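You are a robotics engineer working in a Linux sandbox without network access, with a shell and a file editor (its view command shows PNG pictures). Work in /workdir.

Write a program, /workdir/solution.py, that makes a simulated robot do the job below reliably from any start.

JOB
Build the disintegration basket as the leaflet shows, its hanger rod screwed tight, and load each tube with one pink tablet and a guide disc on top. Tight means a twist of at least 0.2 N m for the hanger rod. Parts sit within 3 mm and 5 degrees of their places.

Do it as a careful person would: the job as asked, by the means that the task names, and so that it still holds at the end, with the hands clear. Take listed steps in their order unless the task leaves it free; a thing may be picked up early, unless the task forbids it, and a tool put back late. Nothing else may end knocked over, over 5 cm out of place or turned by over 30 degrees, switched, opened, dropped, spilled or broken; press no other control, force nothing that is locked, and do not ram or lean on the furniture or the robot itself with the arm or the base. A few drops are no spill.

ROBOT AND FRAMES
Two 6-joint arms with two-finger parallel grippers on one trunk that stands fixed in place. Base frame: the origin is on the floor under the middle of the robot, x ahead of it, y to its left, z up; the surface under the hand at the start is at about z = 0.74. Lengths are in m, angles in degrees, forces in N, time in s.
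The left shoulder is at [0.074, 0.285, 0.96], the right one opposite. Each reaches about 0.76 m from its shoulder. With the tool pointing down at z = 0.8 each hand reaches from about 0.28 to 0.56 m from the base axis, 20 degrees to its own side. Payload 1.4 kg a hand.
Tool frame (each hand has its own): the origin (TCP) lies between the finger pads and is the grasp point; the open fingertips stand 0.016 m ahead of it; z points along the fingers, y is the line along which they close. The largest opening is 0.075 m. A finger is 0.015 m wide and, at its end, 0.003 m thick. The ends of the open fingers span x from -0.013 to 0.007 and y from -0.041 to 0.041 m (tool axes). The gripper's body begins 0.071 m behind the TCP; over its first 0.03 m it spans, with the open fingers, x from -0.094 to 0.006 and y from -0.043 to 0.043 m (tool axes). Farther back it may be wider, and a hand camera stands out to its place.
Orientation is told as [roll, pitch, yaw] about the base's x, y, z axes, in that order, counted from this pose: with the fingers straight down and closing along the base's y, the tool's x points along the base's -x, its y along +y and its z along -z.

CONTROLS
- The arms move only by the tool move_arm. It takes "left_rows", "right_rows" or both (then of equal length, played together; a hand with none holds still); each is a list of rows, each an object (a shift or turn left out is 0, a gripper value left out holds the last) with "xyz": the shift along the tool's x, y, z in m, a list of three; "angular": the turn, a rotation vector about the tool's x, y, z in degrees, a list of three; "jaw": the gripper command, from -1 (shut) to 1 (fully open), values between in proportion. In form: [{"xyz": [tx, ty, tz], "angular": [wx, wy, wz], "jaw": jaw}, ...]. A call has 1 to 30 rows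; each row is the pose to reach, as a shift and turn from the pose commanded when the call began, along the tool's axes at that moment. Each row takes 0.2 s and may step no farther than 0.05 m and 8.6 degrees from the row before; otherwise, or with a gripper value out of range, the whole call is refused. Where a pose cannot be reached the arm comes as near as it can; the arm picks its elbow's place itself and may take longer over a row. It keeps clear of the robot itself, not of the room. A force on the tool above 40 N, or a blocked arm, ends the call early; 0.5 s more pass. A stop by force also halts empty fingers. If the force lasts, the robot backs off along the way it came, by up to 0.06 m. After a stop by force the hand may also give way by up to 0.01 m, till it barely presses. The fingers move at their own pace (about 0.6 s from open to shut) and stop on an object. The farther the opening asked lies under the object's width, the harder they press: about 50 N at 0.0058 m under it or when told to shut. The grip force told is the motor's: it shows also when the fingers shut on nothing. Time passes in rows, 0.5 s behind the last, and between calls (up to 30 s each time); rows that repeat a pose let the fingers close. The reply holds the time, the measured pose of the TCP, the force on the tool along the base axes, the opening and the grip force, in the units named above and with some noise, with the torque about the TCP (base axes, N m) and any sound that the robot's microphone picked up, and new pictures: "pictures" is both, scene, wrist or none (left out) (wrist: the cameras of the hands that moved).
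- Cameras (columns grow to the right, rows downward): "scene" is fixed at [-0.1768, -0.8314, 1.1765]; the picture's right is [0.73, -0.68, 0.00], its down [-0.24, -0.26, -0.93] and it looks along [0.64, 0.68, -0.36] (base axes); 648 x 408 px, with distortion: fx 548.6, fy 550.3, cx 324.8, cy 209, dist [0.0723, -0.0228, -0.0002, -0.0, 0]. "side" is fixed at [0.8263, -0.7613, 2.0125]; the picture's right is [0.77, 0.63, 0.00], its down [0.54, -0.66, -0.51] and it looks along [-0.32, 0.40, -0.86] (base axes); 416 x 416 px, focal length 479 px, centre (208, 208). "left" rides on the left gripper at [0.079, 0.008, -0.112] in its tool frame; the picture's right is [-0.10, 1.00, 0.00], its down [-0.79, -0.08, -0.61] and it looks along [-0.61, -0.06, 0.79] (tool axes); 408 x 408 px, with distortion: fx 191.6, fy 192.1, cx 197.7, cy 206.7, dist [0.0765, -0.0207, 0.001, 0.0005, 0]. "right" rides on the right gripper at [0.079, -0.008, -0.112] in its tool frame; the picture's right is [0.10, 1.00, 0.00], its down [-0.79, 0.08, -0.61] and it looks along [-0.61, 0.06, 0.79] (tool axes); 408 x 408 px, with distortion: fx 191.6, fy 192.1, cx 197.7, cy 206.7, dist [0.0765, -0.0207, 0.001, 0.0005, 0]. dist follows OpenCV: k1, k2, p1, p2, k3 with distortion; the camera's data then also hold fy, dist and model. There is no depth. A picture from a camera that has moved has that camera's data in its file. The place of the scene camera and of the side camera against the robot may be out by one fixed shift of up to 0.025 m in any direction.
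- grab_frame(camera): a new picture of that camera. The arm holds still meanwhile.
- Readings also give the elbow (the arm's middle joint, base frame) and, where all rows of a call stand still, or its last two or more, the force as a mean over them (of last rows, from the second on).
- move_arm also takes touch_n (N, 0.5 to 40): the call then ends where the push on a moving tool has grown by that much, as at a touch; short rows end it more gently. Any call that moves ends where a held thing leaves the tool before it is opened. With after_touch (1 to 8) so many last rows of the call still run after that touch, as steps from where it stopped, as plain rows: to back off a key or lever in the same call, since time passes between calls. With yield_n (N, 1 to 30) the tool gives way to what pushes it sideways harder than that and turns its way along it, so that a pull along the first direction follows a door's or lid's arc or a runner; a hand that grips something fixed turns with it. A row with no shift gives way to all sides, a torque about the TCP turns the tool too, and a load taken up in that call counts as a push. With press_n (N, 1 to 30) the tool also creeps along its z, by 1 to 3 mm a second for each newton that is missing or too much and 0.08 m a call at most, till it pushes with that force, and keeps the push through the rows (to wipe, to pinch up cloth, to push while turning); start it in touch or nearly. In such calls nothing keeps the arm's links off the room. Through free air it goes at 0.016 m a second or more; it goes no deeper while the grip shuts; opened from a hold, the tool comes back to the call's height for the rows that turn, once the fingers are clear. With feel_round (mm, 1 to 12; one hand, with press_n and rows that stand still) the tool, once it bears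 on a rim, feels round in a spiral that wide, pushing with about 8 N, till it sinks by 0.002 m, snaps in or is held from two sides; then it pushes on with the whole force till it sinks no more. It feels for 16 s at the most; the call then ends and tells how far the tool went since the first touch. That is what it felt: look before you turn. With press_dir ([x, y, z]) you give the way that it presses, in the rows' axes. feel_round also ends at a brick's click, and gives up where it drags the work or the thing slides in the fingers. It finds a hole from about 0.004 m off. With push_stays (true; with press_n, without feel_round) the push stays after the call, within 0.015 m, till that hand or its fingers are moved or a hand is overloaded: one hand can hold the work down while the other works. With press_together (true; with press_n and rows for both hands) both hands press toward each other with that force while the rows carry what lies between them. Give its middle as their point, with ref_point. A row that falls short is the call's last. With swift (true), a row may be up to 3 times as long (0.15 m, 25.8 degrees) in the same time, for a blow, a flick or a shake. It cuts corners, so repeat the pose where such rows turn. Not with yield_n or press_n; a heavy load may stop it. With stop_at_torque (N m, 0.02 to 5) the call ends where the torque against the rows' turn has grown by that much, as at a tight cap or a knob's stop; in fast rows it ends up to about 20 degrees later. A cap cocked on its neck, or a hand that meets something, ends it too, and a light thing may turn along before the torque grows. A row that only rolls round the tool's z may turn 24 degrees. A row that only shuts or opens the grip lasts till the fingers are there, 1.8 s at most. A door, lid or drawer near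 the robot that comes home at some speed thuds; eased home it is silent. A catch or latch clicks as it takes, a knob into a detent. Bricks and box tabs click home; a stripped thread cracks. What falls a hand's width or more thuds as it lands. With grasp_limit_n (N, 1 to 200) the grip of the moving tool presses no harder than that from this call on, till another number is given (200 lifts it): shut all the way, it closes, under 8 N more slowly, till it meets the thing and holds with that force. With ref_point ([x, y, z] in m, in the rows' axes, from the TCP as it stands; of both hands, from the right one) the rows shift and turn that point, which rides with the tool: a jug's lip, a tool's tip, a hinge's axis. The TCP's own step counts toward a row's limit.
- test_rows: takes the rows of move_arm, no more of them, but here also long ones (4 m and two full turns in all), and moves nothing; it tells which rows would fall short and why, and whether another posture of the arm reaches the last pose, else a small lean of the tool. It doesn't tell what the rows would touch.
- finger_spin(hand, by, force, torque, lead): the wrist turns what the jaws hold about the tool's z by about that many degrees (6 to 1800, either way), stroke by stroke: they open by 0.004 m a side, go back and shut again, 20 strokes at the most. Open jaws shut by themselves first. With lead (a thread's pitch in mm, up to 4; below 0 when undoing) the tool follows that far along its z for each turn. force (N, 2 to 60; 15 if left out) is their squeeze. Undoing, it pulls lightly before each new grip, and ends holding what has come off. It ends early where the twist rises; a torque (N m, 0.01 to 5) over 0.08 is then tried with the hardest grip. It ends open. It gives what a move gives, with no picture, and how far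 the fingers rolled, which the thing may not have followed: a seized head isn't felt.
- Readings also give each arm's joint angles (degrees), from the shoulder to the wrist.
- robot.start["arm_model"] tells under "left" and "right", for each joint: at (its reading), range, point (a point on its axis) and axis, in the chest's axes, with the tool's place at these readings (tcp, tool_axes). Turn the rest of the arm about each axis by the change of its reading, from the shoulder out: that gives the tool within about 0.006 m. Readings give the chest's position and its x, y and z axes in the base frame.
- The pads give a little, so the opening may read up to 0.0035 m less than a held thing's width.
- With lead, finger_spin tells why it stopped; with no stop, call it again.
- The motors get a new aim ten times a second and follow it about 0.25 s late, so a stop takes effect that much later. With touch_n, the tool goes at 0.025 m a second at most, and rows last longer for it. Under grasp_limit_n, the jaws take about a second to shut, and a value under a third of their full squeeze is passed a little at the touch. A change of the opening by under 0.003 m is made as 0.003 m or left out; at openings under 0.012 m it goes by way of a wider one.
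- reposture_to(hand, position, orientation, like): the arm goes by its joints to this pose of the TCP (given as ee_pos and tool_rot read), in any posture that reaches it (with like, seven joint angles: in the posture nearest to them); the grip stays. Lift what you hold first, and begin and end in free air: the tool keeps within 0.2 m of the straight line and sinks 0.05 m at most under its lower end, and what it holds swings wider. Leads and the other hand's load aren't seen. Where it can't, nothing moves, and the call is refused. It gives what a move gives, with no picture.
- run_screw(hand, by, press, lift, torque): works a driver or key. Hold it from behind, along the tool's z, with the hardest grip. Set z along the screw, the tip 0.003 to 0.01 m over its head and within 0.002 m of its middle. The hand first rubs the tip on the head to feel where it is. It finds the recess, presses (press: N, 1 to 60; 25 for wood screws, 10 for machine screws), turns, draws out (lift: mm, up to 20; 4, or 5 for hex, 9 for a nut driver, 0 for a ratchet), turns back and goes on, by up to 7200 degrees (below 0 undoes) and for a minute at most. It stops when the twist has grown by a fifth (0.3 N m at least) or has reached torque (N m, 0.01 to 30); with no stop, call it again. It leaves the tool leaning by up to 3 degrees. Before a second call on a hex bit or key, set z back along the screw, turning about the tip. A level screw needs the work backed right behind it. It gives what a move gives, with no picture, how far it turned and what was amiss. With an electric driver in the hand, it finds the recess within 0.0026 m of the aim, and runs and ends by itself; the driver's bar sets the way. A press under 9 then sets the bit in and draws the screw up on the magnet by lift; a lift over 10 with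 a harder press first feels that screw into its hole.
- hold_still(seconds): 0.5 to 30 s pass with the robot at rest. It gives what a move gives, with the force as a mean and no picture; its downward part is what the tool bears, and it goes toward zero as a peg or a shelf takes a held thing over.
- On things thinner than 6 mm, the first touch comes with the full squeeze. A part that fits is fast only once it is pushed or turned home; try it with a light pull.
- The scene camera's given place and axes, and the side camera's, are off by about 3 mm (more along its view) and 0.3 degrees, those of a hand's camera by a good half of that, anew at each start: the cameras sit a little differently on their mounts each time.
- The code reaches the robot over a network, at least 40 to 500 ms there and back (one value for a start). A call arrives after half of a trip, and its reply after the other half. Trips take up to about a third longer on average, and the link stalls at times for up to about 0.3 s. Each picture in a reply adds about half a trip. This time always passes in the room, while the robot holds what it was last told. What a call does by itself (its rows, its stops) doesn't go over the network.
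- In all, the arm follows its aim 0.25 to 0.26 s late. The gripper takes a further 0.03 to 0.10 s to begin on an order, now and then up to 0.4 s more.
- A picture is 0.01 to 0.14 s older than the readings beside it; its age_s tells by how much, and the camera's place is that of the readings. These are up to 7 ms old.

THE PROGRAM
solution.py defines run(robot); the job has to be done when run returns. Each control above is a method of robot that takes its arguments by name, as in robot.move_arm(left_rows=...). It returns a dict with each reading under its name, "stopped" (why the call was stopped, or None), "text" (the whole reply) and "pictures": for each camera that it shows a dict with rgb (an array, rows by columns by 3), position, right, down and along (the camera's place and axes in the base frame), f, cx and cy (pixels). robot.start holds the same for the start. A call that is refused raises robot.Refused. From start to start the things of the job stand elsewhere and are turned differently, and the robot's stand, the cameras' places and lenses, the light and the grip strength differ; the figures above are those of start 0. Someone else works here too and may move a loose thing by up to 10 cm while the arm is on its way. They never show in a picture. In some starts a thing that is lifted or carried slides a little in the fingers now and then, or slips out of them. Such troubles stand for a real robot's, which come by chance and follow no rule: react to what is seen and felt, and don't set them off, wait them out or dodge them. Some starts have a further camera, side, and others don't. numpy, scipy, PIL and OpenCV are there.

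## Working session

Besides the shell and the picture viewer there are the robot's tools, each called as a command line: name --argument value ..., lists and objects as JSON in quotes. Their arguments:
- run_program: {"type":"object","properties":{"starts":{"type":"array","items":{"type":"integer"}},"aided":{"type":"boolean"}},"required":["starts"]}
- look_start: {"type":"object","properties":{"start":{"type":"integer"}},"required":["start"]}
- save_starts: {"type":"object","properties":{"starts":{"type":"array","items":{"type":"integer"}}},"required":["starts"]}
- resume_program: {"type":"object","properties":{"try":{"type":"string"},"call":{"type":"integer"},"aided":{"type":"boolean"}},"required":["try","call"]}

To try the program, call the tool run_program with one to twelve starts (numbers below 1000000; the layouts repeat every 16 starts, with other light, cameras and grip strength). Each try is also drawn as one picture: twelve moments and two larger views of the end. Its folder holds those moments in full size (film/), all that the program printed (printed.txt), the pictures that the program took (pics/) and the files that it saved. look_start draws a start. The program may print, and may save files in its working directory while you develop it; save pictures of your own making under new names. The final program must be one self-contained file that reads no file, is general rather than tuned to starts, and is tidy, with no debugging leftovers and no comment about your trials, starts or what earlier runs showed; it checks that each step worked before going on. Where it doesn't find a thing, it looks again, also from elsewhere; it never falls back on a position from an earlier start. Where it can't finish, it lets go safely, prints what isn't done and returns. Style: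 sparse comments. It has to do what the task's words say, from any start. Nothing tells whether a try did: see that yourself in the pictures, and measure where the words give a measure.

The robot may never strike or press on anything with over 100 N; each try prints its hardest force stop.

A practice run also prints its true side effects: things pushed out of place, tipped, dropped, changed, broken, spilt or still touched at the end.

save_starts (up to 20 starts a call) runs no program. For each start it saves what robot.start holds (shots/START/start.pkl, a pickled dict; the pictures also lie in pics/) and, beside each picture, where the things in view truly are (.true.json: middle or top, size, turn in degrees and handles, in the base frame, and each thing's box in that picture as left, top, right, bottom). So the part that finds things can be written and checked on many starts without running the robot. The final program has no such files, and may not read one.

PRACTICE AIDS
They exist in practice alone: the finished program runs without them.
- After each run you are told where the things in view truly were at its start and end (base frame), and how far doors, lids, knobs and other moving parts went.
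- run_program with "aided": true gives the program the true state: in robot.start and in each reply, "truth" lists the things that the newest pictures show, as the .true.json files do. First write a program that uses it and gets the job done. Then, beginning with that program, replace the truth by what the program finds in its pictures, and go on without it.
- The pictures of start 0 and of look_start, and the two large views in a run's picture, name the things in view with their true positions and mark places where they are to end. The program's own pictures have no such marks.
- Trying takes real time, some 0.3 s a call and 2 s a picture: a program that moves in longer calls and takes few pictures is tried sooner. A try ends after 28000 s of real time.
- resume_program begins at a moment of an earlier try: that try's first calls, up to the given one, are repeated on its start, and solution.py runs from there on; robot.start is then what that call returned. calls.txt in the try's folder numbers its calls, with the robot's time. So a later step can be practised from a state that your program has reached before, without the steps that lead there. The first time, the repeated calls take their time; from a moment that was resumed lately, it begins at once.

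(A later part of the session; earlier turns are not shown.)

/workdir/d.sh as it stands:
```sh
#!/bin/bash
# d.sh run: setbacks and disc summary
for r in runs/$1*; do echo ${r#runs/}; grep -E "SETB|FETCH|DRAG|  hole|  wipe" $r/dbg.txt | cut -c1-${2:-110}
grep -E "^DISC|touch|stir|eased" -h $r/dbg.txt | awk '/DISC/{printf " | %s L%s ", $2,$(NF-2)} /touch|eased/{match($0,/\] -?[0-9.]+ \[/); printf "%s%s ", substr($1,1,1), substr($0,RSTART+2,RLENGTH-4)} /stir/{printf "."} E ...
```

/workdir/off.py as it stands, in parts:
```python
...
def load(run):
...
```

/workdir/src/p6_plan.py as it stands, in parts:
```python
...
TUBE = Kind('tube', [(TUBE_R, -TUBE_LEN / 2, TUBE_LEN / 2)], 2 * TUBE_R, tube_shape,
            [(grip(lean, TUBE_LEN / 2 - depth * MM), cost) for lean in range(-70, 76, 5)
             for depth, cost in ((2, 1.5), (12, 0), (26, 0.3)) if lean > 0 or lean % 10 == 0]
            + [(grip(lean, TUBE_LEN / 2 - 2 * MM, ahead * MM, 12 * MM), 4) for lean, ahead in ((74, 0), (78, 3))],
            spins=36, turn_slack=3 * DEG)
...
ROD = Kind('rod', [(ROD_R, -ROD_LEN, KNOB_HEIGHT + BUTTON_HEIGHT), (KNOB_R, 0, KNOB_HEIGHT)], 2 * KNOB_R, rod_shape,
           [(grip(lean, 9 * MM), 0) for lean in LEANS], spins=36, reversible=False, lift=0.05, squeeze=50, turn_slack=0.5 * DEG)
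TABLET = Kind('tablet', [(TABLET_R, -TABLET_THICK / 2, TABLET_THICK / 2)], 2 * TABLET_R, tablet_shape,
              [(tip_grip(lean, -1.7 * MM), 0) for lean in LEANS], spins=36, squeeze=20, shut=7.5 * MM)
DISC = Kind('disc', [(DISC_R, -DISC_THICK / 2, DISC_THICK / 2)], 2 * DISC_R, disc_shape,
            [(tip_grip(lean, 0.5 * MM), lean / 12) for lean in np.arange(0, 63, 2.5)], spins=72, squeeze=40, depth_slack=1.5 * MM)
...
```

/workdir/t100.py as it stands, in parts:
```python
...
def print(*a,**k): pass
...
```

run_program --starts '[126,127,129,130,132,133,134,135]' --aided true

```text
start 126: the program ran to its end; ended at 1879 s after 884 calls; force stops 0; side effects: none; picture: runs/050_start126/film.png
truly, at the start (base frame, m): basket tube middle [0.409, 0.181, 0.779], turned -45.0 degrees; pink test tablet middle [0.36, -0.208, 0.749], turned 13.0 degrees; guide disc middle [0.39, -0.105, 0.759], turned -90.0 degrees; basket tube middle [0.551, 0.348, 0.787], turned -178.0 degrees; pink test tablet middle [0.275, -0.219, 0.743], turned -122.0 degrees; guide disc middle [0.39, -0.151, 0.759], turned -90.0 degrees; basket tube middle [0.318, -0.014, 0.779], turned 173.0 degrees; pink test tablet middle [0.466, -0.149, 0.743], turned 11.0 degrees; guide disc middle [0.39, -0.197, 0.759], turned -90.0 degrees; basket tube middle [0.552, 0.069, 0.779], turned -96.0 degrees; pink test tablet middle [0.265, 0.021, 0.743], turned 25.0 degrees; guide disc middle [0.39, -0.243, 0.759], turned -90.0 degrees; basket tube middle [0.563, -0.012, 0.779], turned 78.0 degrees; pink test tablet middle [0.486, -0.287, 0.743], turned 74.0 degrees; guide disc middle [0.39, -0.289, 0.759], turned -90.0 degrees; basket tube middle [0.555, 0.183, 0.779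], turned 156.0 degrees
truly, at the end (base frame, m): basket tube middle [0.477, 0.055, 0.799], turned -52.0 degrees; pink test tablet middle [0.477, 0.056, 0.763], turned 22.0 degrees; guide disc middle [0.423, 0.055, 0.771], turned -73.0 degrees; basket tube middle [0.423, 0.024, 0.799], turned 137.0 degrees; guide disc middle [0.45, 0.07, 0.771], turned -123.0 degrees; basket tube middle [0.477, 0.025, 0.799], turned -157.0 degrees; pink test tablet middle [0.452, 0.008, 0.763], turned 1.0 degrees; guide disc middle [0.478, 0.055, 0.771], turned -69.0 degrees; basket tube middle [0.423, 0.055, 0.799], turned -87.0 degrees; guide disc middle [0.449, 0.009, 0.771], turned -155.0 degrees; basket tube middle [0.45, 0.009, 0.799], turned 77.0 degrees; pink test tablet middle [0.428, 0.026, 0.763], turned 103.0 degrees; guide disc middle [0.477, 0.024, 0.771], turned -85.0 degrees; basket tube middle [0.45, 0.07, 0.799], turned 135.0 degrees; pink test tablet middle [0.449, 0.073, 0.763], turned -136.0 degrees; guide disc middle [0.423, 0.024, 0.771], turned -53.0 degrees
undone []

start 127: the program ran to its end; ended at 944 s after 365 calls; force stops 0; side effects: none; picture: runs/050_start127/film.png
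truly, at the start (base frame, m): basket tube middle [0.64, 0.039, 0.779], turned 164.0 degrees; pink test tablet middle [0.452, -0.039, 0.743], turned 4.0 degrees; guide disc middle [0.414, -0.096, 0.759], turned -112.0 degrees; basket tube middle [0.675, 0.292, 0.779], turned 69.0 degrees; pink test tablet middle [0.282, -0.083, 0.743], turned 73.0 degrees; guide disc middle [0.397, -0.138, 0.759], turned -112.0 degrees; basket tube middle [0.728, -0.148, 0.779], turned 127.0 degrees; pink test tablet middle [0.567, -0.164, 0.743], turned -163.0 degrees; guide disc middle [0.379, -0.181, 0.759], turned -112.0 degrees; basket tube middle [0.815, 0.278, 0.779], turned 57.0 degrees; pink test tablet middle [0.353, 0.005, 0.743], turned -47.0 degrees; guide disc middle [0.362, -0.224, 0.759], turned -112.0 degrees; basket tube middle [0.57, 0.107, 0.779], turned 54.0 degrees; pink test tablet middle [0.322, -0.108, 0.749], turned -7.0 degrees; guide disc middle [0.345, -0.266, 0.759], turned -112.0 degrees; basket tube middle [0.586, 0.219, 0.779], turned -37.0 degrees
truly, at the end (base frame, m): basket tube middle [0.563, -0.035, 0.799], turned 129.0 degrees; pink test tablet middle [0.452, -0.039, 0.743], turned 4.0 degrees; guide disc middle [0.414, -0.096, 0.759], turned -112.0 degrees; basket tube middle [0.572, -0.064, 0.799], turned 34.0 degrees; pink test tablet middle [0.282, -0.083, 0.743], turned 73.0 degrees; guide disc middle [0.397, -0.138, 0.759], turned -112.0 degrees; basket tube middle [0.586, -0.012, 0.799], turned 141.0 degrees; pink test tablet middle [0.567, -0.164, 0.743], turned -163.0 degrees; guide disc middle [0.379, -0.181, 0.759], turned -112.0 degrees; basket tube middle [0.861, 0.288, 0.753], turned 102.0 degrees; pink test tablet middle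 [0.353, 0.005, 0.743], turned -47.0 degrees; guide disc middle [0.362, -0.224, 0.759], turned -112.0 degrees; basket tube middle [0.623, -0.051, 0.799], turned 39.0 degrees; pink test tablet middle [0.322, -0.108, 0.749], turned -7.0 degrees; guide disc middle [0.345, -0.266, 0.759], turned -112.0 degrees; basket tube middle [0.616, -0.021, 0.799], turned -72.0 degrees

start 129: the program ran to its end; ended at 1751 s after 860 calls; force stops 0; side effects: none; picture: runs/050_start129/film.png
truly, at the start (base frame, m): basket tube middle [0.637, 0.297, 0.779], turned 123.0 degrees; pink test tablet middle [0.325, 0.004, 0.743], turned 130.0 degrees; guide disc middle [0.389, -0.171, 0.759], turned -77.0 degrees; basket tube middle [0.428, 0.116, 0.779], turned 140.0 degrees; pink test tablet middle [0.528, -0.242, 0.743], turned 159.0 degrees; guide disc middle [0.399, -0.216, 0.759], turned -77.0 degrees; basket tube middle [0.596, -0.061, 0.779], turned 158.0 degrees; pink test tablet middle [0.503, -0.126, 0.743], turned 41.0 degrees; guide disc middle [0.41, -0.261, 0.759], turned -77.0 degrees; basket tube middle [0.52, 0.389, 0.779], turned 62.0 degrees; pink test tablet middle [0.373, -0.252, 0.749], turned -6.0 degrees; guide disc middle [0.42, -0.306, 0.759], turned -77.0 degrees; basket tube middle [0.276, 0.033, 0.779], turned -45.0 degrees; pink test tablet middle [0.266, -0.331, 0.743], turned -142.0 degrees; guide disc middle [0.43, -0.351, 0.759], turned -77.0 degrees; basket tube middle [0.5, 0.103, 0.779], turned -65.0 degrees
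truly, at the end (base frame, m): basket tube middle [0.423, -0.026, 0.799], turned 63.0 degrees; guide disc middle [0.423, 0.006, 0.771], turned -68.0 degrees; basket tube middle [0.477, 0.005, 0.799], turned 129.0 degrees; pink test tablet middle [0.45, 0.021, 0.763], turned -143.0 degrees; guide disc middle [0.45, -0.041, 0.771], turned -142.0 degrees; basket tube middle [0.423, 0.005, 0.799], turned 165.0 degrees; guide disc middle [0.477, -0.026, 0.771], turned -72.0 degrees; basket tube middle [0.45, 0.02, 0.799], turned 21.0 degrees; pink test tablet middle [0.477, 0.006, 0.763], turned 13.0 degrees; guide disc middle [0.45, 0.021, 0.771], turned 1.0 degrees; basket tube middle [0.477, -0.026, 0.799], turned -34.0 degrees; pink test tablet middle [0.422, 0.005, 0.763], turned 62.0 degrees; guide disc middle [0.477, 0.004, 0.771], turned -35.0 degrees; basket tube middle [0.45, -0.041, 0.799], turned -65.0 degrees; pink test tablet middle [0.449, -0.041, 0.763], turned -4.0 degrees; guide disc middle [0.423, -0.026, 0.771], turned -27.0 degrees
undone []

start 130: the program ran to its end; ended at 1721 s after 894 calls; force stops 0; side effects: none; picture: runs/050_start130/film.png
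truly, at the start (base frame, m): basket tube middle [0.342, 0.146, 0.779], turned -109.0 degrees; pink test tablet middle [0.543, -0.294, 0.743], turned 143.0 degrees; guide disc middle [0.391, -0.145, 0.759], turned -92.0 degrees; basket tube middle [0.281, 0.079, 0.779], turned -172.0 degrees; pink test tablet middle [0.59, -0.042, 0.743], turned -136.0 degrees; guide disc middle [0.39, -0.191, 0.759], turned -92.0 degrees; basket tube middle [0.528, 0.337, 0.787], turned 22.0 degrees; pink test tablet middle [0.47, -0.372, 0.743], turned -150.0 degrees; guide disc middle [0.388, -0.237, 0.759], turned -92.0 degrees; basket tube middle [0.363, 0.27, 0.753], turned 99.0 degrees; pink test tablet middle [0.261, -0.282, 0.743], turned 5.0 degrees; guide disc middle [0.387, -0.283, 0.759], turned -92.0 degrees; basket tube middle [0.566, -0.09, 0.779], turned 149.0 degrees; pink test tablet middle [0.511, -0.229, 0.743], turned 112.0 degrees; guide disc middle [0.385, -0.329, 0.759], turned -92.0 degrees; basket tube middle [0.596, 0.006, 0.779], turned 125.0 degrees
truly, at the end (base frame, m): basket tube middle [0.477, -0.026, 0.799], turned -119.0 degrees; pink test tablet middle [0.425, -0.022, 0.763], turned 174.0 degrees; guide disc middle [0.423, 0.005, 0.771], turned -65.0 degrees; basket tube middle [0.45, -0.041, 0.799], turned 159.0 degrees; pink test tablet middle [0.449, -0.04, 0.763], turned -156.0 degrees; guide disc middle [0.451, 0.021, 0.771], turned -122.0 degrees; basket tube middle [0.476, 0.005, 0.799], turned -59.0 degrees; pink test tablet middle [0.479, 0.007, 0.763], turned -107.0 degrees; guide disc middle [0.476, 0.005, 0.771], turned -67.0 degrees; basket tube middle [0.423, 0.005, 0.799], turned 54.0 degrees; pink test tablet middle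 [0.423, 0.005, 0.763], turned 93.0 degrees; guide disc middle [0.423, -0.027, 0.771], turned -67.0 degrees; basket tube middle [0.45, 0.021, 0.799], turned 115.0 degrees; pink test tablet middle [0.478, -0.025, 0.763], turned 101.0 degrees; guide disc middle [0.451, -0.041, 0.771], turned -142.0 degrees; basket tube middle [0.423, -0.026, 0.799], turned 125.0 degrees
undone []

start 132: the program ran to its end; ended at 2118 s after 883 calls; force stops 0; side effects: none; picture: runs/050_start132/film.png
truly, at the start (base frame, m): basket tube middle [0.349, 0.39, 0.779], turned 112.0 degrees; pink test tablet middle [0.332, -0.069, 0.743], turned -2.0 degrees; guide disc middle [0.452, 0.111, 0.759], turned -83.0 degrees; basket tube middle [0.667, 0.378, 0.779], turned -110.0 degrees; pink test tablet middle [0.313, -0.099, 0.743], turned -45.0 degrees; guide disc middle [0.457, 0.065, 0.759], turned -83.0 degrees; basket tube middle [0.609, 0.18, 0.779], turned -121.0 degrees; pink test tablet middle [0.543, -0.012, 0.743], turned -127.0 degrees; guide disc middle [0.463, 0.02, 0.759], turned -83.0 degrees; basket tube middle [0.551, 0.349, 0.779], turned -149.0 degrees; pink test tablet middle [0.451, -0.208, 0.743], turned -28.0 degrees; guide disc middle [0.469, -0.026, 0.759], turned -83.0 degrees; basket tube middle [0.618, 0.249, 0.779], turned 112.0 degrees; pink test tablet middle [0.394, 0.009, 0.752], turned 139.0 degrees; guide disc middle [0.474, -0.072, 0.759], turned -83.0 degrees; basket tube middle [0.392, 0.504, 0.779], turned 173.0 degrees
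truly, at the end (base frame, m): basket tube middle [0.527, 0.225, 0.799], turned 83.0 degrees; guide disc middle [0.5, 0.271, 0.771], turned 2.0 degrees; basket tube middle [0.501, 0.209, 0.799], turned -120.0 degrees; guide disc middle [0.474, 0.256, 0.771], turned -83.0 degrees; basket tube middle [0.474, 0.224, 0.799], turned 170.0 degrees; guide disc middle [0.473, 0.224, 0.771], turned -36.0 degrees; basket tube middle [0.474, 0.256, 0.799], turned -169.0 degrees; guide disc middle [0.528, 0.225, 0.771], turned -12.0 degrees; basket tube middle [0.501, 0.271, 0.799], turned 132.0 degrees; guide disc middle [0.527, 0.256, 0.771], turned -23.0 degrees; basket tube middle [0.527, 0.256, 0.799], turned -137.0 degrees; guide disc middle [0.5, 0.209, 0.771], turned 53.0 degrees; top plate middle [0.5, 0.24, 0.845], turned -90.0 degrees; hanger rod middle [0.5, 0.24, 0.83], turned -63.0 degrees; basket foot middle [0.5, 0.24, 0.765], turned -90.0 degrees; drying board middle [0.53, 0.49, 0.749], turned -90.0 degrees
undone []

start 133: the program ran to its end; ended at 1586 s after 687 calls; force stops 0; side effects: none; picture: runs/050_start133/film.png
truly, at the start (base frame, m): basket tube middle [0.432, 0.055, 0.779], turned 114.0 degrees; pink test tablet middle [0.371, -0.474, 0.743], turned 2.0 degrees; guide disc middle [0.553, -0.216, 0.759], turned -94.0 degrees; basket tube middle [0.708, 0.024, 0.753], turned -176.0 degrees; pink test tablet middle [0.474, -0.058, 0.746], turned -90.0 degrees; guide disc middle [0.55, -0.262, 0.759], turned -94.0 degrees; basket tube middle [0.664, -0.142, 0.779], turned 58.0 degrees; guide disc middle [0.547, -0.308, 0.759], turned -94.0 degrees; basket tube middle [0.738, 0.158, 0.753], turned -53.0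 degrees; pink test tablet middle [0.371, -0.235, 0.743], turned 53.0 degrees; guide disc middle [0.544, -0.354, 0.759], turned -94.0 degrees; basket tube middle [0.577, 0.341, 0.779], turned -168.0 degrees; pink test tablet middle [0.406, -0.365, 0.743], turned -32.0 degrees; guide disc middle [0.54, -0.4, 0.759], turned -94.0 degrees; basket tube middle [0.373, -0.09, 0.779], turned 16.0 degrees; pink test tablet middle [0.35, -0.412, 0.743], turned 44.0 degrees
truly, at the end (base frame, m): basket tube middle [0.577, -0.044, 0.799], turned 135.0 degrees; pink test tablet middle [0.371, -0.474, 0.743], turned 2.0 degrees; guide disc middle [0.553, -0.216, 0.759], turned -94.0 degrees; basket tube middle [0.551, -0.091, 0.799], turned 155.0 degrees; pink test tablet middle [0.367, 0.134, 0.746], turned -112.0 degrees; guide disc middle [0.55, -0.262, 0.759], turned -94.0 degrees; basket tube middle [0.523, -0.045, 0.799], turned 77.0 degrees; guide disc middle [0.547, -0.308, 0.759], turned -94.0 degrees; basket tube middle [0.55, -0.029, 0.799], turned 113.0 degrees; pink test tablet middle [0.371, -0.235, 0.743], turned 53.0 degrees; guide disc middle [0.544, -0.354, 0.759], turned -94.0 degrees; basket tube middle [0.524, -0.076, 0.799], turned 132.0 degrees; pink test tablet middle [0.406, -0.365, 0.743], turned -32.0 degrees; guide disc middle [0.54, -0.4, 0.759], turned -94.0 degrees; basket tube middle [0.577, -0.075, 0.799], turned 6.0 degrees; pink test tablet middle [0.35, -0.412, 0.743], turned 44.0 degrees

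start 134: the program ran to its end; ended at 2045 s after 1000 calls; force stops 0; side effects: none; picture: runs/050_start134/film.png
truly, at the start (base frame, m): basket tube middle [0.451, 0.358, 0.753], turned 89.0 degrees; pink test tablet middle [0.427, 0.129, 0.743], turned -91.0 degrees; guide disc middle [0.504, -0.096, 0.759], turned -94.0 degrees; basket tube middle [0.625, 0.009, 0.779], turned 22.0 degrees; pink test tablet middle [0.384, 0.062, 0.743], turned -110.0 degrees; guide disc middle [0.501, -0.142, 0.759], turned -94.0 degrees; basket tube middle [0.339, 0.164, 0.779], turned 57.0 degrees; pink test tablet middle [0.377, -0.276, 0.743], turned -142.0 degrees; guide disc middle [0.498, -0.188, 0.759], turned -94.0 degrees; basket tube middle [0.355, 0.396, 0.779], turned -162.0 degrees; pink test tablet middle [0.405, -0.404, 0.743], turned 0.0 degrees; guide disc middle [0.495, -0.234, 0.759], turned -94.0 degrees; basket tube middle [0.63, 0.073, 0.779], turned 125.0 degrees; pink test tablet middle [0.56, -0.322, 0.743], turned -118.0 degrees; guide disc middle [0.492, -0.28, 0.759], turned -94.0 degrees; basket tube middle [0.497, 0.164, 0.779], turned -167.0 degrees
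truly, at the end (base frame, m): basket tube middle [0.473, 0.055, 0.799], turned -42.0 degrees; guide disc middle [0.473, 0.055, 0.771], turned -86.0 degrees; basket tube middle [0.473, 0.024, 0.799], turned 42.0 degrees; guide disc middle [0.5, 0.07, 0.771], turned -131.0 degrees; basket tube middle [0.527, 0.024, 0.799], turned 60.0 degrees; pink test tablet middle [0.474, 0.027, 0.763], turned -110.0 degrees; guide disc middle [0.527, 0.024, 0.771], turned -46.0 degrees; basket tube middle [0.528, 0.055, 0.799], turned 148.0 degrees; pink test tablet middle [0.53, 0.058, 0.763], turned 44.0 degrees; guide disc middle [0.527, 0.056, 0.771], turned -85.0 degrees; basket tube middle [0.5, 0.07, 0.799], turned 114.0 degrees; pink test tablet middle [0.504, 0.01, 0.763], turned -107.0 degrees; guide disc middle [0.474, 0.024, 0.771], turned -82.0 degrees; basket tube middle [0.5, 0.008, 0.799], turned 171.0 degrees; guide disc middle [0.5, 0.009, 0.771], turned 7.0 degrees; top plate middle [0.5, 0.04, 0.845], turned -90.0 degrees
undone []

start 135: the program ran to its end; ended at 2450 s after 1090 calls; force stops 0; side effects: none; picture: runs/050_start135/film.png
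truly, at the start (base frame, m): basket tube middle [0.382, 0.165, 0.779], turned -8.0 degrees; pink test tablet middle [0.372, 0.054, 0.743], turned -127.0 degrees; guide disc middle [0.44, -0.005, 0.759], turned -90.0 degrees; basket tube middle [0.587, 0.359, 0.787], turned -6.0 degrees; pink test tablet middle [0.575, 0.016, 0.743], turned -107.0 degrees; guide disc middle [0.44, -0.051, 0.759], turned -90.0 degrees; basket tube middle [0.394, 0.424, 0.779], turned -63.0 degrees; pink test tablet middle [0.299, -0.045, 0.743], turned 2.0 degrees; guide disc middle [0.44, -0.097, 0.759], turned -90.0 degrees; basket tube middle [0.421, 0.571, 0.779], turned -144.0 degrees; pink test tablet middle [0.334, -0.277, 0.743], turned 118.0 degrees; guide disc middle [0.44, -0.143, 0.759], turned -90.0 degrees; basket tube middle [0.615, 0.119, 0.779], turned 140.0 degrees; pink test tablet middle [0.621, -0.196, 0.743], turned 103.0 degrees; guide disc middle [0.44, -0.189, 0.759], turned -90.0 degrees; basket tube middle [0.31, 0.06, 0.779], turned 175.0 degrees
truly, at the end (base frame, m): basket tube middle [0.527, 0.124, 0.799], turned -69.0 degrees; guide disc middle [0.474, 0.155, 0.771], turned -38.0 degrees; basket tube middle [0.5, 0.109, 0.799], turned -8.0 degrees; pink test tablet middle [0.504, 0.17, 0.763], turned -89.0 degrees; guide disc middle [0.501, 0.171, 0.839], turned 172.0 degrees; basket tube middle [0.527, 0.156, 0.799], turned -102.0 degrees; guide disc middle [0.528, 0.157, 0.771], turned -93.0 degrees; basket tube middle [0.473, 0.125, 0.799], turned 113.0 degrees; pink test tablet middle [0.474, 0.156, 0.763], turned 145.0 degrees; guide disc middle [0.527, 0.125, 0.771], turned -146.0 degrees; basket tube middle [0.501, 0.171, 0.799],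 turned 179.0 degrees; pink test tablet middle [0.473, 0.125, 0.763], turned 123.0 degrees; guide disc middle [0.5, 0.11, 0.771], turned -37.0 degrees; basket tube middle [0.474, 0.155, 0.799], turned -156.0 degrees; pink test tablet middle [0.501, 0.111, 0.763], turned 68.0 degrees; guide disc middle [0.474, 0.125, 0.771], turned -72.0 degrees
undone ['a disc that may not lie flat on its tablet']
```

```bash
cd /workdir; ./d.sh 050 2>&1 | cut -c1-170 | head -60
```

```text
050_start126
 | 2 L30) t1.0 ..e0.5  | 1 L30) t4.3 ..e-1.4  | 3 L0) t3.2 ....e-0.2  | 0 L30) t4.9 ..e-1.4  | 5 L23) t2.8 ..e-0.1  | 4 L18) t0.9 ..e-0.5 
050_start127
FETCH tube [827.57 275.15 778.81] None call 37
DRAG tube [827.57 275.15 778.81] 0 inf ()
SETBACK the tube cannot be reached call 37
FETCH tube [825.95 274.6  779.01] ('left', 19.4, 81, 13) call 54
SETBACK the tube was missed call 70
FETCH tube [873.54 285.08 752.65] None call 87
DRAG tube [873.54 285.08 752.65] 0 inf ()
SETBACK the tube cannot be reached call 87
FETCH tube [873.4  283.9  752.26] None call 103
DRAG tube [873.4  283.9  752.26] 0 inf ()
SETBACK the tube cannot be reached call 103
DRAG tube [874.32 284.73 752.76] 0 inf ()
FETCH tube [874.32 284.73 752.76] None call 316
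SETBACK the tube cannot be reached call 316
FETCH tube [873.57 285.36 752.54] None call 333
DRAG tube [873.57 285.36 752.54] 0 inf ()
SETBACK the tube cannot be reached call 333
FETCH tube [873.35 285.02 752.54] None call 349
DRAG tube [873.35 285.02 752.54] 0 inf ()
SETBACK the tube cannot be reached call 349
DRAG tube [873.44 284.85 752.85] 0 inf ()
FETCH tube [873.44 284.85 752.85] None call 365
SETBACK the tube cannot be reached call 365

050_start129
  wipe [-1.46  6.03 -1.78] [-0.19  0.98 -0.  ] [-2.0, -2.4, 0.3]
  wipe [-6.17  3.57 -3.4 ] [-0.71  0.7  -0.  ] [0.2, -1.0, 0.9]
 | 3 L0) t5.2 .....e0.7  | 2 L30) t1.9 ..e0.2  | 1 L30) t3.4 ..e-0.8  | 4 L13) t2.6 ..e1.4  | 5 L18) t3.6 ....e0.9  | 0 L15) t6.8 ....e0.8 
050_start130
SETBACK the tube is not in its place call 288
 | 2 L30) t4.9 ..e-0.0  | 3 L0) t3.8 ...e0.5  | 1 L30) t4.7 ..e-0.6  | 0 L30) t2.9 ..e-1.1  | 4 L15) t3.7 ..e0.2  | 5 L20) t5.0 ....e0.7 
050_start132
DRAG tablet [396.42  10.31 749.13] 70 5.552378167158759 ('left', array([-16.67,  24.94,   0.  ]), array([-37.1
FETCH tablet [396.42  10.31 749.13] None call 38
  wipe [-0.49  4.05 -5.14] [-0.19  0.98 -0.  ] [3.2, -2.3, 1.3]
 | 0 L0) t1.8 ..e-0.7  | 1 L30) t4.5 ..e-1.0  | 2 L30) t3.1 ..e-1.1  | 4 L0) t0.7 ..e-1.2  | 5 L20) t5.2 ..e-0.6  | 3 L28) t3.4 ..e-0.7 
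050_start133
FETCH tablet [ 713.1  -256.59  743.01] None call 54
DRAG tablet [ 713.1  -256.59  743.01] 0 inf ()
FETCH tablet [ 713.1  -256.59  743.01] None call 54
DRAG tablet [ 713.1  -256.59  743.01] 0 inf ()
DRAG tablet [474.64 -59.52 743.1 ] 78 6.335974229252729 ('right', array([-16.67,  24.94,   0.  ]), array([ 27.
FETCH tablet [474.64 -59.52 743.1 ] None call 54
FETCH tablet [473.1  -66.33 743.06] ('left', 10.8, 38, 38) call 85
FETCH tube [737.86 156.58 753.13] ('left', 13.6, 44, 49) call 113
SETBACK the tube is not where it was call 119
FETCH tube [738.79 156.57 752.79] ('left', 15.3, 42, 53) call 136
FETCH tube [707.94  22.53 752.68] ('left', 12.3, 32, 16) call 159
SETBACK the right arm was stopped: stopped in row 6 (right hand): the held thing left the tool; the commanded 
SETBACK the rod is not where it was call 531
SETBACK the rod was missed call 561
DRAG rod [ 649.67 -272.7   830.  ] 0 inf ()
FETCH rod [ 649.67 -272.7   830.  ] None call 577
SETBACK the rod was missed call 592
SETBACK the rod was missed call 625
SETBACK the rod was missed call 671
FETCH rod [ 911.  -272.8  830. ] None call 687
```

```bash
cd /workdir; grep -v "glide\|  go \|rim " runs/050_start135/dbg.txt | grep -n "DOWN\|^DISC\|eased\|wipe" | tail -24 | cut -c1-200
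```

```text
312:DISC 1 [450.   -17.35 758.91] ('left', 6.9, True, 30, 30) call 783
325:  eased [-2.38  1.79 -4.42] -0.3 [(475, 155, 842, 29)]
327:  DOWN 1 0.04 0.01 0.59 38 [  5.68   2.48 166.08] [('e disc', 0.839, 39), ('tablet', 0.763, 0)]
329:  wipe [ 3.53 -1.87  1.99] [ 0.88 -0.47 -0.  ] [-2.4, 1.3, 1.8]
331:  DOWN 1 0.02 0.01 0.77 26 [  6.46   1.31 108.69] [('e disc', 0.836, 27), ('tablet', 0.763, 0)]
333:  wipe [ 2.46 -0.81 -5.74] [ 0.93 -0.36 -0.  ] [-4.6, -0.4, 1.3]
335:  DOWN 1 0.02 0.62 0.02 27 [  6.45   2.22 107.12] [('e disc', 0.771, 0), ('tablet', 0.763, 0)]
337:DISC 2 [ 440.38 -241.79  758.99] ('right', 7.4, True, 33, 32) call 838
353:  eased [ 0.78  1.3  -5.94] -0.2 []
355:  DOWN 2 0.03 0.87 0.01 55 [-4.2   0.25 87.7 ] [('tablet', 0.763, 0)]
357:DISC 0 [ 441.75 -150.15  758.8 ] ('left', 8.7, True, 30, 30) call 878
366:DISC 3 [ 441.4  -195.99  758.98] ('right', 10.0, True, 37, 38) call 912
378:  eased [ 0.19 -0.23 -4.06] 0.9 [(500, 109, 841, 2)]
380:  DOWN 3 0.04 0.56 0.01 18 [ -4.14   1.7  163.15] [('e disc', 0.771, 0)]
382:DISC 0 [456.99 -67.44 750.88] ('left', 10.1, True, 25, 25) call 946
397:  eased [ 0.36  0.4  -8.06] 0.4 [(501, 174, 844, 42)]
399:  DOWN 0 0.03 0.01 0.28 53 [  6.32   1.71 143.05] [('tablet', 0.763, 0), ('e disc', 0.839, 54)]
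401:DISC 4 [ 457.12 -113.51  751.  ] ('left', 12.1, True, 27, 28) call 987
407:DISC 4 [ 445.76 -159.42  758.82] ('left', 12.4, True, 33, 32) call 1006
422:  eased [-2.58  1.53 -5.01] 0.1 [(501, 170, 839, 55), (528, 123, 842, 39)]
424:  DOWN 4 0.05 0.61 0.01 31 [ -0.92   0.78 113.55] [('tablet', 0.763, 0), ('e disc', 0.771, 0)]
426:DISC 5 [ 457.22 -113.45  750.78] ('left', 13.4, True, 30, 30) call 1044
437:  eased [-1.33  0.88 -6.2 ] -0.2 [(501, 171, 839, 55), (530, 156, 846, 27)]
439:  DOWN 5 0.01 0.61 0.02 57 [ -1.1    1.73 100.24] [('tablet', 0.763, 0), ('e disc', 0.771, 0)]
```

```bash
cd /workdir; grep -v "rim " runs/050_start133/dbg.txt | sed -n '/^ROD/,$p' | head -40 | cut -c1-260; cat > t110.py <<'E'
from off import *
import pickle
d=pickle.load(open(glob.glob(f'runs/{sys.argv[1]}/log.pkl')[0],'rb'));L=d['log'];last=None
for i in range(int(sys.argv[3]),min(int(sys.argv[4]),len(L))):
    n,kw,rep=L[i]
    t=[(t['centre'],t.get('tilt')) for t in rep.get('truth',[]) if sys.argv[2] in t['name']]
    if (t and t!=last) or rep.get('stopped') or len(sys.argv)>5: print(i,n[:4],kw.get('tag'),rep.get('time'),[(s,rep.get(s+'_ee_pos'),rep.get(s+'_width'),rep.get(s+'_finger_force')) for s in('left','right') if s+'_rows' in kw],t,rep.get('sound',''),str(rep.get('stopped') or '')[:60])
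    last=t or last
E
python3 t110.py 050_start133 'hanger rod' 440 700 | cut -c1-230 | head -20
```

```text
ROD 0 [ 651.66 -272.83  830.  ] ('right', 5.1, True, 35, 35) call 477
  go left 6 30 -15 [ 241.  399. 1000.] [ 30.  -6. 106.  80.   0.   0.]
  go right 5 27 -6 [ 646. -273.  896.] [ 3. 57. 43. 45.  2.  2.]
  sight rod 0.53 78 [ 1.29 -0.    0.97] 2.6
   glide [ 1.25 -1.26  9.11 -0.2  -0.39 -0.21] lead [ 1.87 -1.64  4.89  0.   -0.    0.  ] 0.0 [-12.7, 0.3, -0.5] 
   glide [ 0.01 -1.69  1.   -0.28 -0.29 -0.38] lead [ 0.84  1.65 -1.94  0.    0.    0.  ] 0.21 [1.3, 1.0, 0.5] 
   glide [ 0.4  -1.14  2.38 -0.28 -0.29 -0.37] lead [ 0.8   3.64 -2.69  0.    0.    0.  ] 0.3 [-0.8, 0.2, 1.0] 
  sight rod 0.62 93 [-0.12  0.02 -0.19] 2.1
   glide [ 0.66 -0.06  0.28 -0.21 -0.31 -0.21] lead [ 0.5   4.5  -4.48  0.    0.    0.  ] 0.3 [0.1, -0.3, 1.5] 
   glide [-0.31 -0.15 -0.73 -0.21 -0.22 -0.28] lead [ 0.01  4.54 -4.69  0.    0.    0.  ] 0.27 [0.9, -0.6, 1.2] 
   glide [ 0.19 -0.16  1.28 -0.21 -0.31 -0.31] lead [ 0.24  4.65 -4.14  0.    0.    0.  ] 0.3 [-0.1, 0.4, 0.4] 
   glide [-0.55 -0.05 -2.25 -0.2  -0.11 -0.21] lead [ 0.09  4.77 -5.1   0.    0.    0.  ] 0.3 [-0.3, 0.0, 0.8] 
  tips 82.81478246943823 [-0.55 -0.05 -2.25]
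  width 0.0248 45.6
   glide [-1.3   0.9  -6.97 -0.19  0.08 -0.21] lead [ 0.51  4.81 -3.41  0.    0.    0.  ] 0.3 [6.4, 0.3, -1.3] 
   glide [-2.54  1.27 -5.28 -0.17  0.68 -0.03] lead [1.59 1.8  1.82 0.   0.   0.  ] 0.03 [-2.1, 0.3, -1.4] 
   glide [-2.52  0.83 -6.89 -0.17  0.78 -0.11] lead [ 3.51  0.65  5.78  0.13 -0.51  0.03] 0.0 [0.5, 0.8, -2.8] 
   glide [-3.9   2.1  -1.4   0.08  0.87  0.04] lead [ 5.4   0.03 10.94  0.26 -1.09  0.11] 0.02 [17.9, 1.1, -0.6] 
   glide [-0.89 -1.03 -1.89  0.01  0.2  -0.08] lead [ 8.33 -1.68 11.99  0.2  -1.74  0.07] 0.0 [-0.1, 0.7, -2.0] 
  go right 8 22 -4 [545. -64. 975.] [25. 42. 53. 50. -3. -4.]
SETBACK the right arm was stopped: stopped in row 6 (right hand): the held thing left the tool; the commanded pose is now the measured one call 497
DUMP 497
   glide [-0.56 -1.17  2.4   0.15 -0.45  0.06] lead [-0. -0. -0.  0. -0. -0.] 0.0 [-0.7, -0.4, 0.5] 
  go right 1 17 -35 [ 295. -394.  980.] [-21.   7.  97.  76.   0.   0.]
  go right 1 6 -35 [ 311. -274.  980.] [ 6.  7. 97. 76. -0. -0.]
  go right 1 9 -17 [ 264. -148.  980.] [35.  7. 97. 76. -0. -0.]
  go right 1 9 -16 [396. -24. 980.] [38. 36. 57. 73. -0. -0.]
  go right 1 6 -35 [ 461. -137.  980.] [22. 36. 57. 73. -0. -0.]
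  go right 1 7 -35 [ 492. -271.  980.] [ 4. 36. 57. 73. -0. -0.]
  go right 1 7 -35 [ 475. -423.  980.] [-16.  36.  57.  73.   0.   0.]
  go right 1 11 -35 [ 226. -399. 1000.] [-30.  -5. 105.  81.   0.   0.]
  go left 1 4 -35 [310. 394. 980.] [21.  7. 97. 76.  0.  0.]
  go left 1 6 -35 [326. 273. 980.] [-6.  7. 97. 76.  0.  0.]
  go left 1 6 -32 [279. 148. 980.] [-35.   7.  97.  76.   0.   0.]
  go left 1 8 -34 [411.  24. 980.] [-39.  35.  57.  72.   0.   0.]
  go left 1 6 -35 [477. 137. 980.] [-22.  36.  57.  72.   0.   0.]
  go left 1 6 -35 [507. 271. 980.] [-4. 36. 57. 72.  0.  0.]
  go left 1 7 -35 [490. 423. 980.] [16. 36. 57. 72.  0.  0.]
rod [(0.85, 650, -273, 759), (0.37, 908, -283, 760), (0.34, 514, -225, 759), (0.32, 857, -277, 761), (0.19, 478, -429, 760)]
tablet [(1.0, 370, -236, 744), (1.0, 369, -474, 744), (1.0, 405, -366, 744), (0.98, 348, -412, 744), (0.68, 368, 133, 747)]
497 move gate 1069.6 [('right', [0.6191, -0.1853, 0.9691], 0.0, 43.1)] []  stopped in row 6 (right hand): the held thing left the tool;
```

View /workdir/runs/050_start133/film.png

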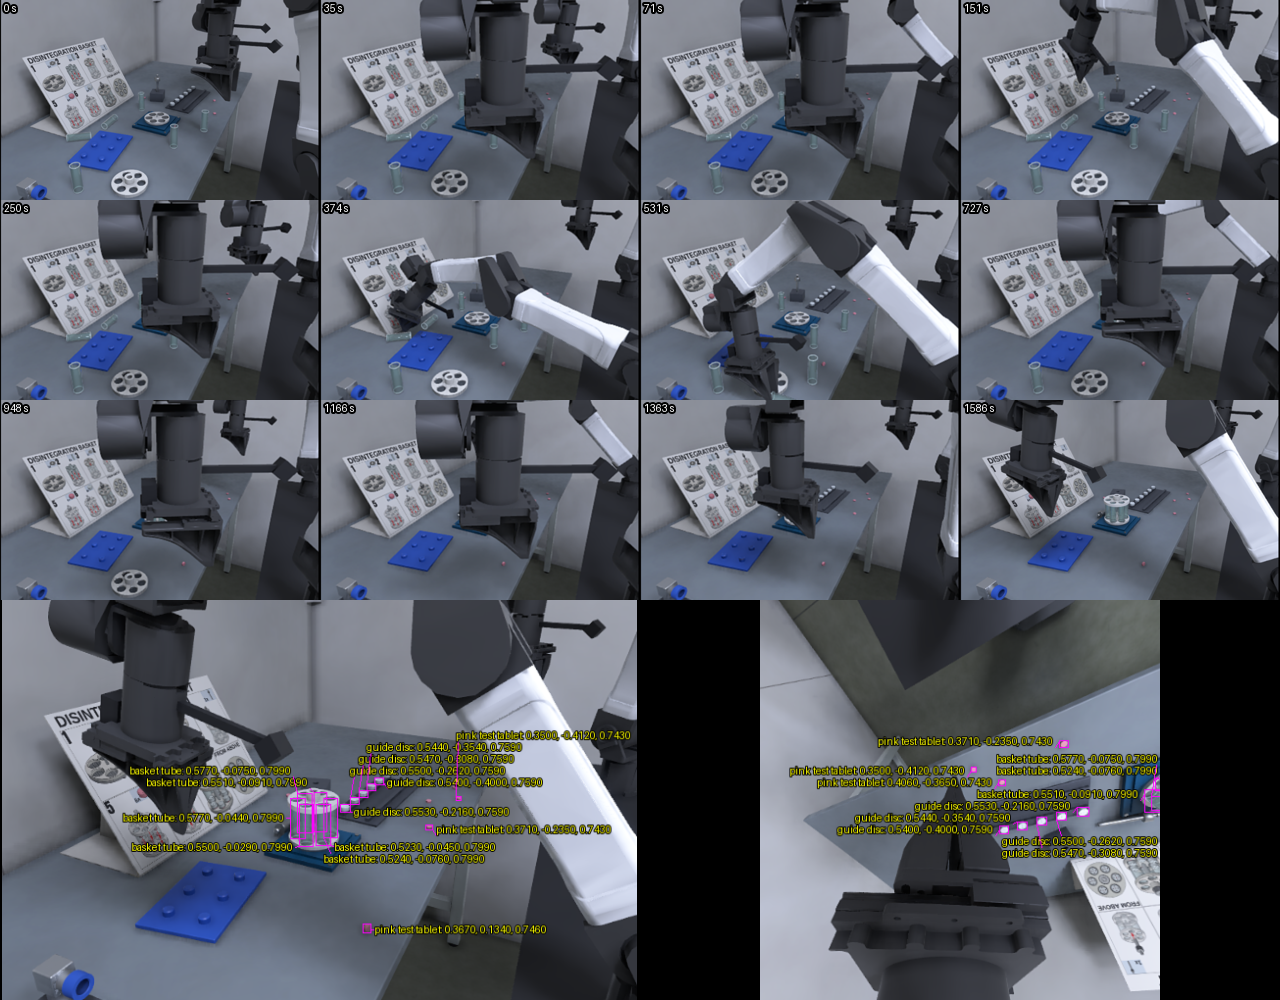

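```bash
cd /workdir; python3 - <<'E'
import glob,re,collections
n=0;carries=collections.Counter()
for f in sorted(glob.glob('runs/0[2-5]*/dbg.txt')):
    if f.startswith('runs/041'): continue
    kind=None;n+=1
    for l in open(f):
        m=re.match(r'(TUBE|TOP PLATE|ROD|TABLET|DISC|FETCH \w+) ',l)
        if m: kind=m.group(1)
        if l.startswith('  width'): carries[kind]+=1
        if l.startswith('SETBACK') and ('left the tool' in l or 'slipped' in l or 'blocked' in l or 'force' in l): print(f[5:-8],kind,l[8:110].strip())
print(n,carries)
E
grep -c . runs/050_start133/calls.txt; ls runs/050_start133/pics | grep right | awk -F_ '$1>560 && $1<620' | grep png | tr '\n' ' '
```

```text
027_start32 TUBE the left arm was stopped: stopped in row 4 (left hand): the held thing left the tool; the commanded po
027_start35 TUBE the left arm was stopped: stopped in row 5 (left hand): the arm was blocked (forearm on something outs
030_start48 TABLET the right arm was stopped: stopped in row 4 (right hand): the held thing left the tool; the commanded
034_start39 TABLET the left arm was stopped: stopped in row 3 (left hand): the force on the tool passed its limit at 40 N
034_start53 TABLET the right arm was stopped: stopped in row 3 (right hand): the force on the tool passed its limit at 40
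043_start116 TABLET the tablet slipped out call 730
043_start119 TABLET the left arm was stopped: stopped in row 20 (left hand): the arm was blocked; the commanded pose is no
044_start123 TUBE the left arm was stopped: stopped in row 20 (left hand): the force on the tool passed its limit at 40
050_start133 ROD the right arm was stopped: stopped in row 6 (right hand): the held thing left the tool; the commanded
62 Counter({'TUBE': 339, 'DISC': 293, 'TABLET': 289, 'ROD': 52, 'TOP PLATE': 47, 'FETCH tube': 14, 'FETCH tablet': 8, 'FETCH rod': 1})
687
575_right.png 576_right.png 577_right.png 578_right.png 579_right.png 580_right.png 582_right.png 583_right.png 584_right.png 586_right.png 587_right.png 588_right.png 589_right.png 590_right.png 591_right.png 592_right.png 604_right.png 608_right.png 612_right.png 617_right.png 618_right.png 619_right.png 
```

```bash
cd /workdir; grep -v "rim " runs/050_start127/dbg.txt | sed -n '/call 54/,/call 70/p' | cut -c1-200; python3 t110.py 050_start127 'tube' 55 71 all | python3 -c "
import sys,re
for l in sys.stdin:
    print(l[:l.index(')]')+2] if ')]' in l else l[:20], re.findall(r'\(\[0\.[89]\d+, [^)]*\)',l))" | cut -c1-200; grep -h "^tube \[" runs/*_start{31,47,63}/dbg.txt | head -3 | cut -c1-200
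```

```text
TUBE 5 [825.95 274.6  779.01] None call 54
FETCH tube [825.95 274.6  779.01] ('left', 19.4, 81, 13) call 54
  go right 1 12 -35 [ 237. -399. 1000.] [-30.  -5. 106.  80.   0.   0.]
  go left 34 101 2 [814. 272. 859.] [ -5.  86.  27. -12. -16.  -3.]
  sight tube 0.32 16 [-1.42 -0.33 -2.02] 0.9
   glide [-0.15 -1.6   1.37  0.09  0.05 -0.06] lead [-0.   -2.71 -4.06 -0.    0.   -0.  ] 0.0 [-0.3, 1.1, 0.3] 
   glide [ 1.05 -1.67  1.38  0.08 -0.26 -0.07] lead [ 0.22  1.46 -5.09 -0.    0.    0.  ] 0.22 [2.1, -0.2, -0.4] 
   glide [ 0.24 -1.98  0.48  0.03 -0.48 -0.23] lead [-0.54  3.47 -6.12 -0.    0.    0.  ] 0.29 [9.1, 0.1, -1.7] 
  sight tube 0.51 49 [ 0.02 -0.77  0.65] 4.0
   glide [ 0.19 -0.21 -3.19 -0.09 -0.15 -0.25] lead [-0.71  5.06 -6.48 -0.    0.    0.  ] 0.3 [4.1, -0.2, -0.5] 
   glide [-0.39  0.58  0.62 -0.05 -0.34 -0.15] lead [-0.85  5.21 -4.09  0.    0.    0.  ] 0.3 [-1.5, -0.8, 1.2] 
   glide [ 1.25  0.33  1.34 -0.12 -0.66 -0.18] lead [-0.66  1.81 -4.55  0.    0.    0.  ] 0.14 [0.8, 1.8, 0.1] 
   glide [-0.05  0.44  0.83 -0.12 -0.66 -0.19] lead [-1.6   1.57 -5.55  0.    0.    0.  ] 0.05 [10.9, -0.7, -4.0] 
   glide [-1.27  0.76 -2.1  -0.07 -0.24 -0.12] lead [-1.59  0.78 -6.17  0.    0.    0.  ] 0.07 [-2.3, 0.4, 0.4] 
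  tips 72.76498883336919 [-1.27  0.76 -2.1 ]
  width 0.0004 0.2
   glide [ -4.93   0.15 -20.05   0.14   1.45  -0.06] lead [-0.66 -0.48 -4.6   0.    0.    0.  ] 0.09 [-8.0, 0.7, 0.0] 
SETBACK the tube was missed call 70
55 move hover 220.9 [('right', [0.2322, -0.3967, 1.0013], 0.0, 41.2)] ['([0.815, 0.278, 0.779], 0)']
56 move hover 226.1 [('left', [0.7098, 0.3905, 0.9421], 0.0359, 0.1)] ['([0.815, 0.278, 0.779], 0)']
57 move hover 230.0 [('left', [0.8141, 0.2775, 0.8533], 0.0359, 0.1)] ['([0.815, 0.278, 0.779], 0)']
58 move hover 231.4 [('left', [0.8125, 0.2728, 0.8377], 0.0359, 0.1)] ['([0.815, 0.278, 0.779], 0)']
59 move hover 232.7 [('left', [0.8139, 0.2756, 0.8277], 0.0359, 0.1)] ['([0.815, 0.278, 0.779], 0)']
60 move hover 233.7 [('left', [0.8131, 0.2761, 0.8198], 0.0359, 0.0)] ['([0.815, 0.278, 0.779], 0)']
61 grab at None [] [([0.64, 0.039, 0.779], 0), ([0.675, 0.292, 0.779], 0), ([0.728, -0.148, 0.779], 0), ([0.815, 0.278, 0.779], 0), ([0.57, 0.107, 0.779], 0), ([0.586, 0.219, 0.779], 0)] ['([0.815, 0.
62 move at 236.2 [('left', [0.8131, 0.2771, 0.8168], 0.0359, 0.0)] ['([0.815, 0.278, 0.779], 0)']
63 move at 238.5 [('left', [0.8125, 0.2779, 0.8206], 0.0359, 0.1)] ['([0.815, 0.278, 0.779], 0)']
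64 move at 239.6 [('left', [0.8142, 0.2755, 0.8183], 0.0359, 0.1)] ['([0.815, 0.278, 0.779], 0)']
65 move at 240.8 [('left', [0.8128, 0.2744, 0.8158], 0.0359, 0.0)] ['([0.815, 0.278, 0.779], 0)']
66 move at 241.9 [('left', [0.8115, 0.275, 0.8109], 0.0359, 0.0)] ['([0.815, 0.278, 0.779], 0)']
67 grab at None [] [([0.64, 0.039, 0.779], 0), ([0.675, 0.292, 0.779], 0), ([0.728, -0.148, 0.779], 0), ([0.815, 0.278, 0.779], 0), ([0.57, 0.107, 0.779], 0), ([0.586, 0.219, 0.779], 0)] ['([0.815, 0.
68 move at 245.3 [('left', [0.8124, 0.2751, 0.8108], 0.0004, 0.2)] ['([0.861, 0.288, 0.753], 90)']
69 move at 247.0 [('left', [0.8126, 0.2751, 0.8106], 0.0363, 0.1)] ['([0.861, 0.288, 0.753], 90)']
70 move at 248.7 [('left', [0.8073, 0.2757, 0.8296], 0.0363, 0.0)] ['([0.861, 0.288, 0.753], 90)']
tube [(0.64, 826, 275, 777), (0.6, 686, 290, 777), (0.52, 735, -152, 778), (0.52, 596, 216, 778), (0.5, 649, 36, 777), (0.37, 580, 105, 778), (0.22, 849, 283, 755)]
tube [(0.73, 686, 290, 777), (0.67, 649, 37, 778), (0.65, 596, 217, 778), (0.64, 735, -152, 778), (0.56, 579, 105, 778), (0.63, 827, 275, 777), (0.24, 851, 283, 751), (0.17, 731, 299, 752)]
tube [(0.68, 686, 290, 778), (0.62, 579, 105, 778), (0.6, 734, -151, 778), (0.6, 648, 37, 778), (0.59, 595, 217, 778), (0.61, 826, 275, 777), (0.26, 852, 277, 752), (0.25, 713, 294, 753)]grep: runs/*_start31/dbg.txt: No such file or directory
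```

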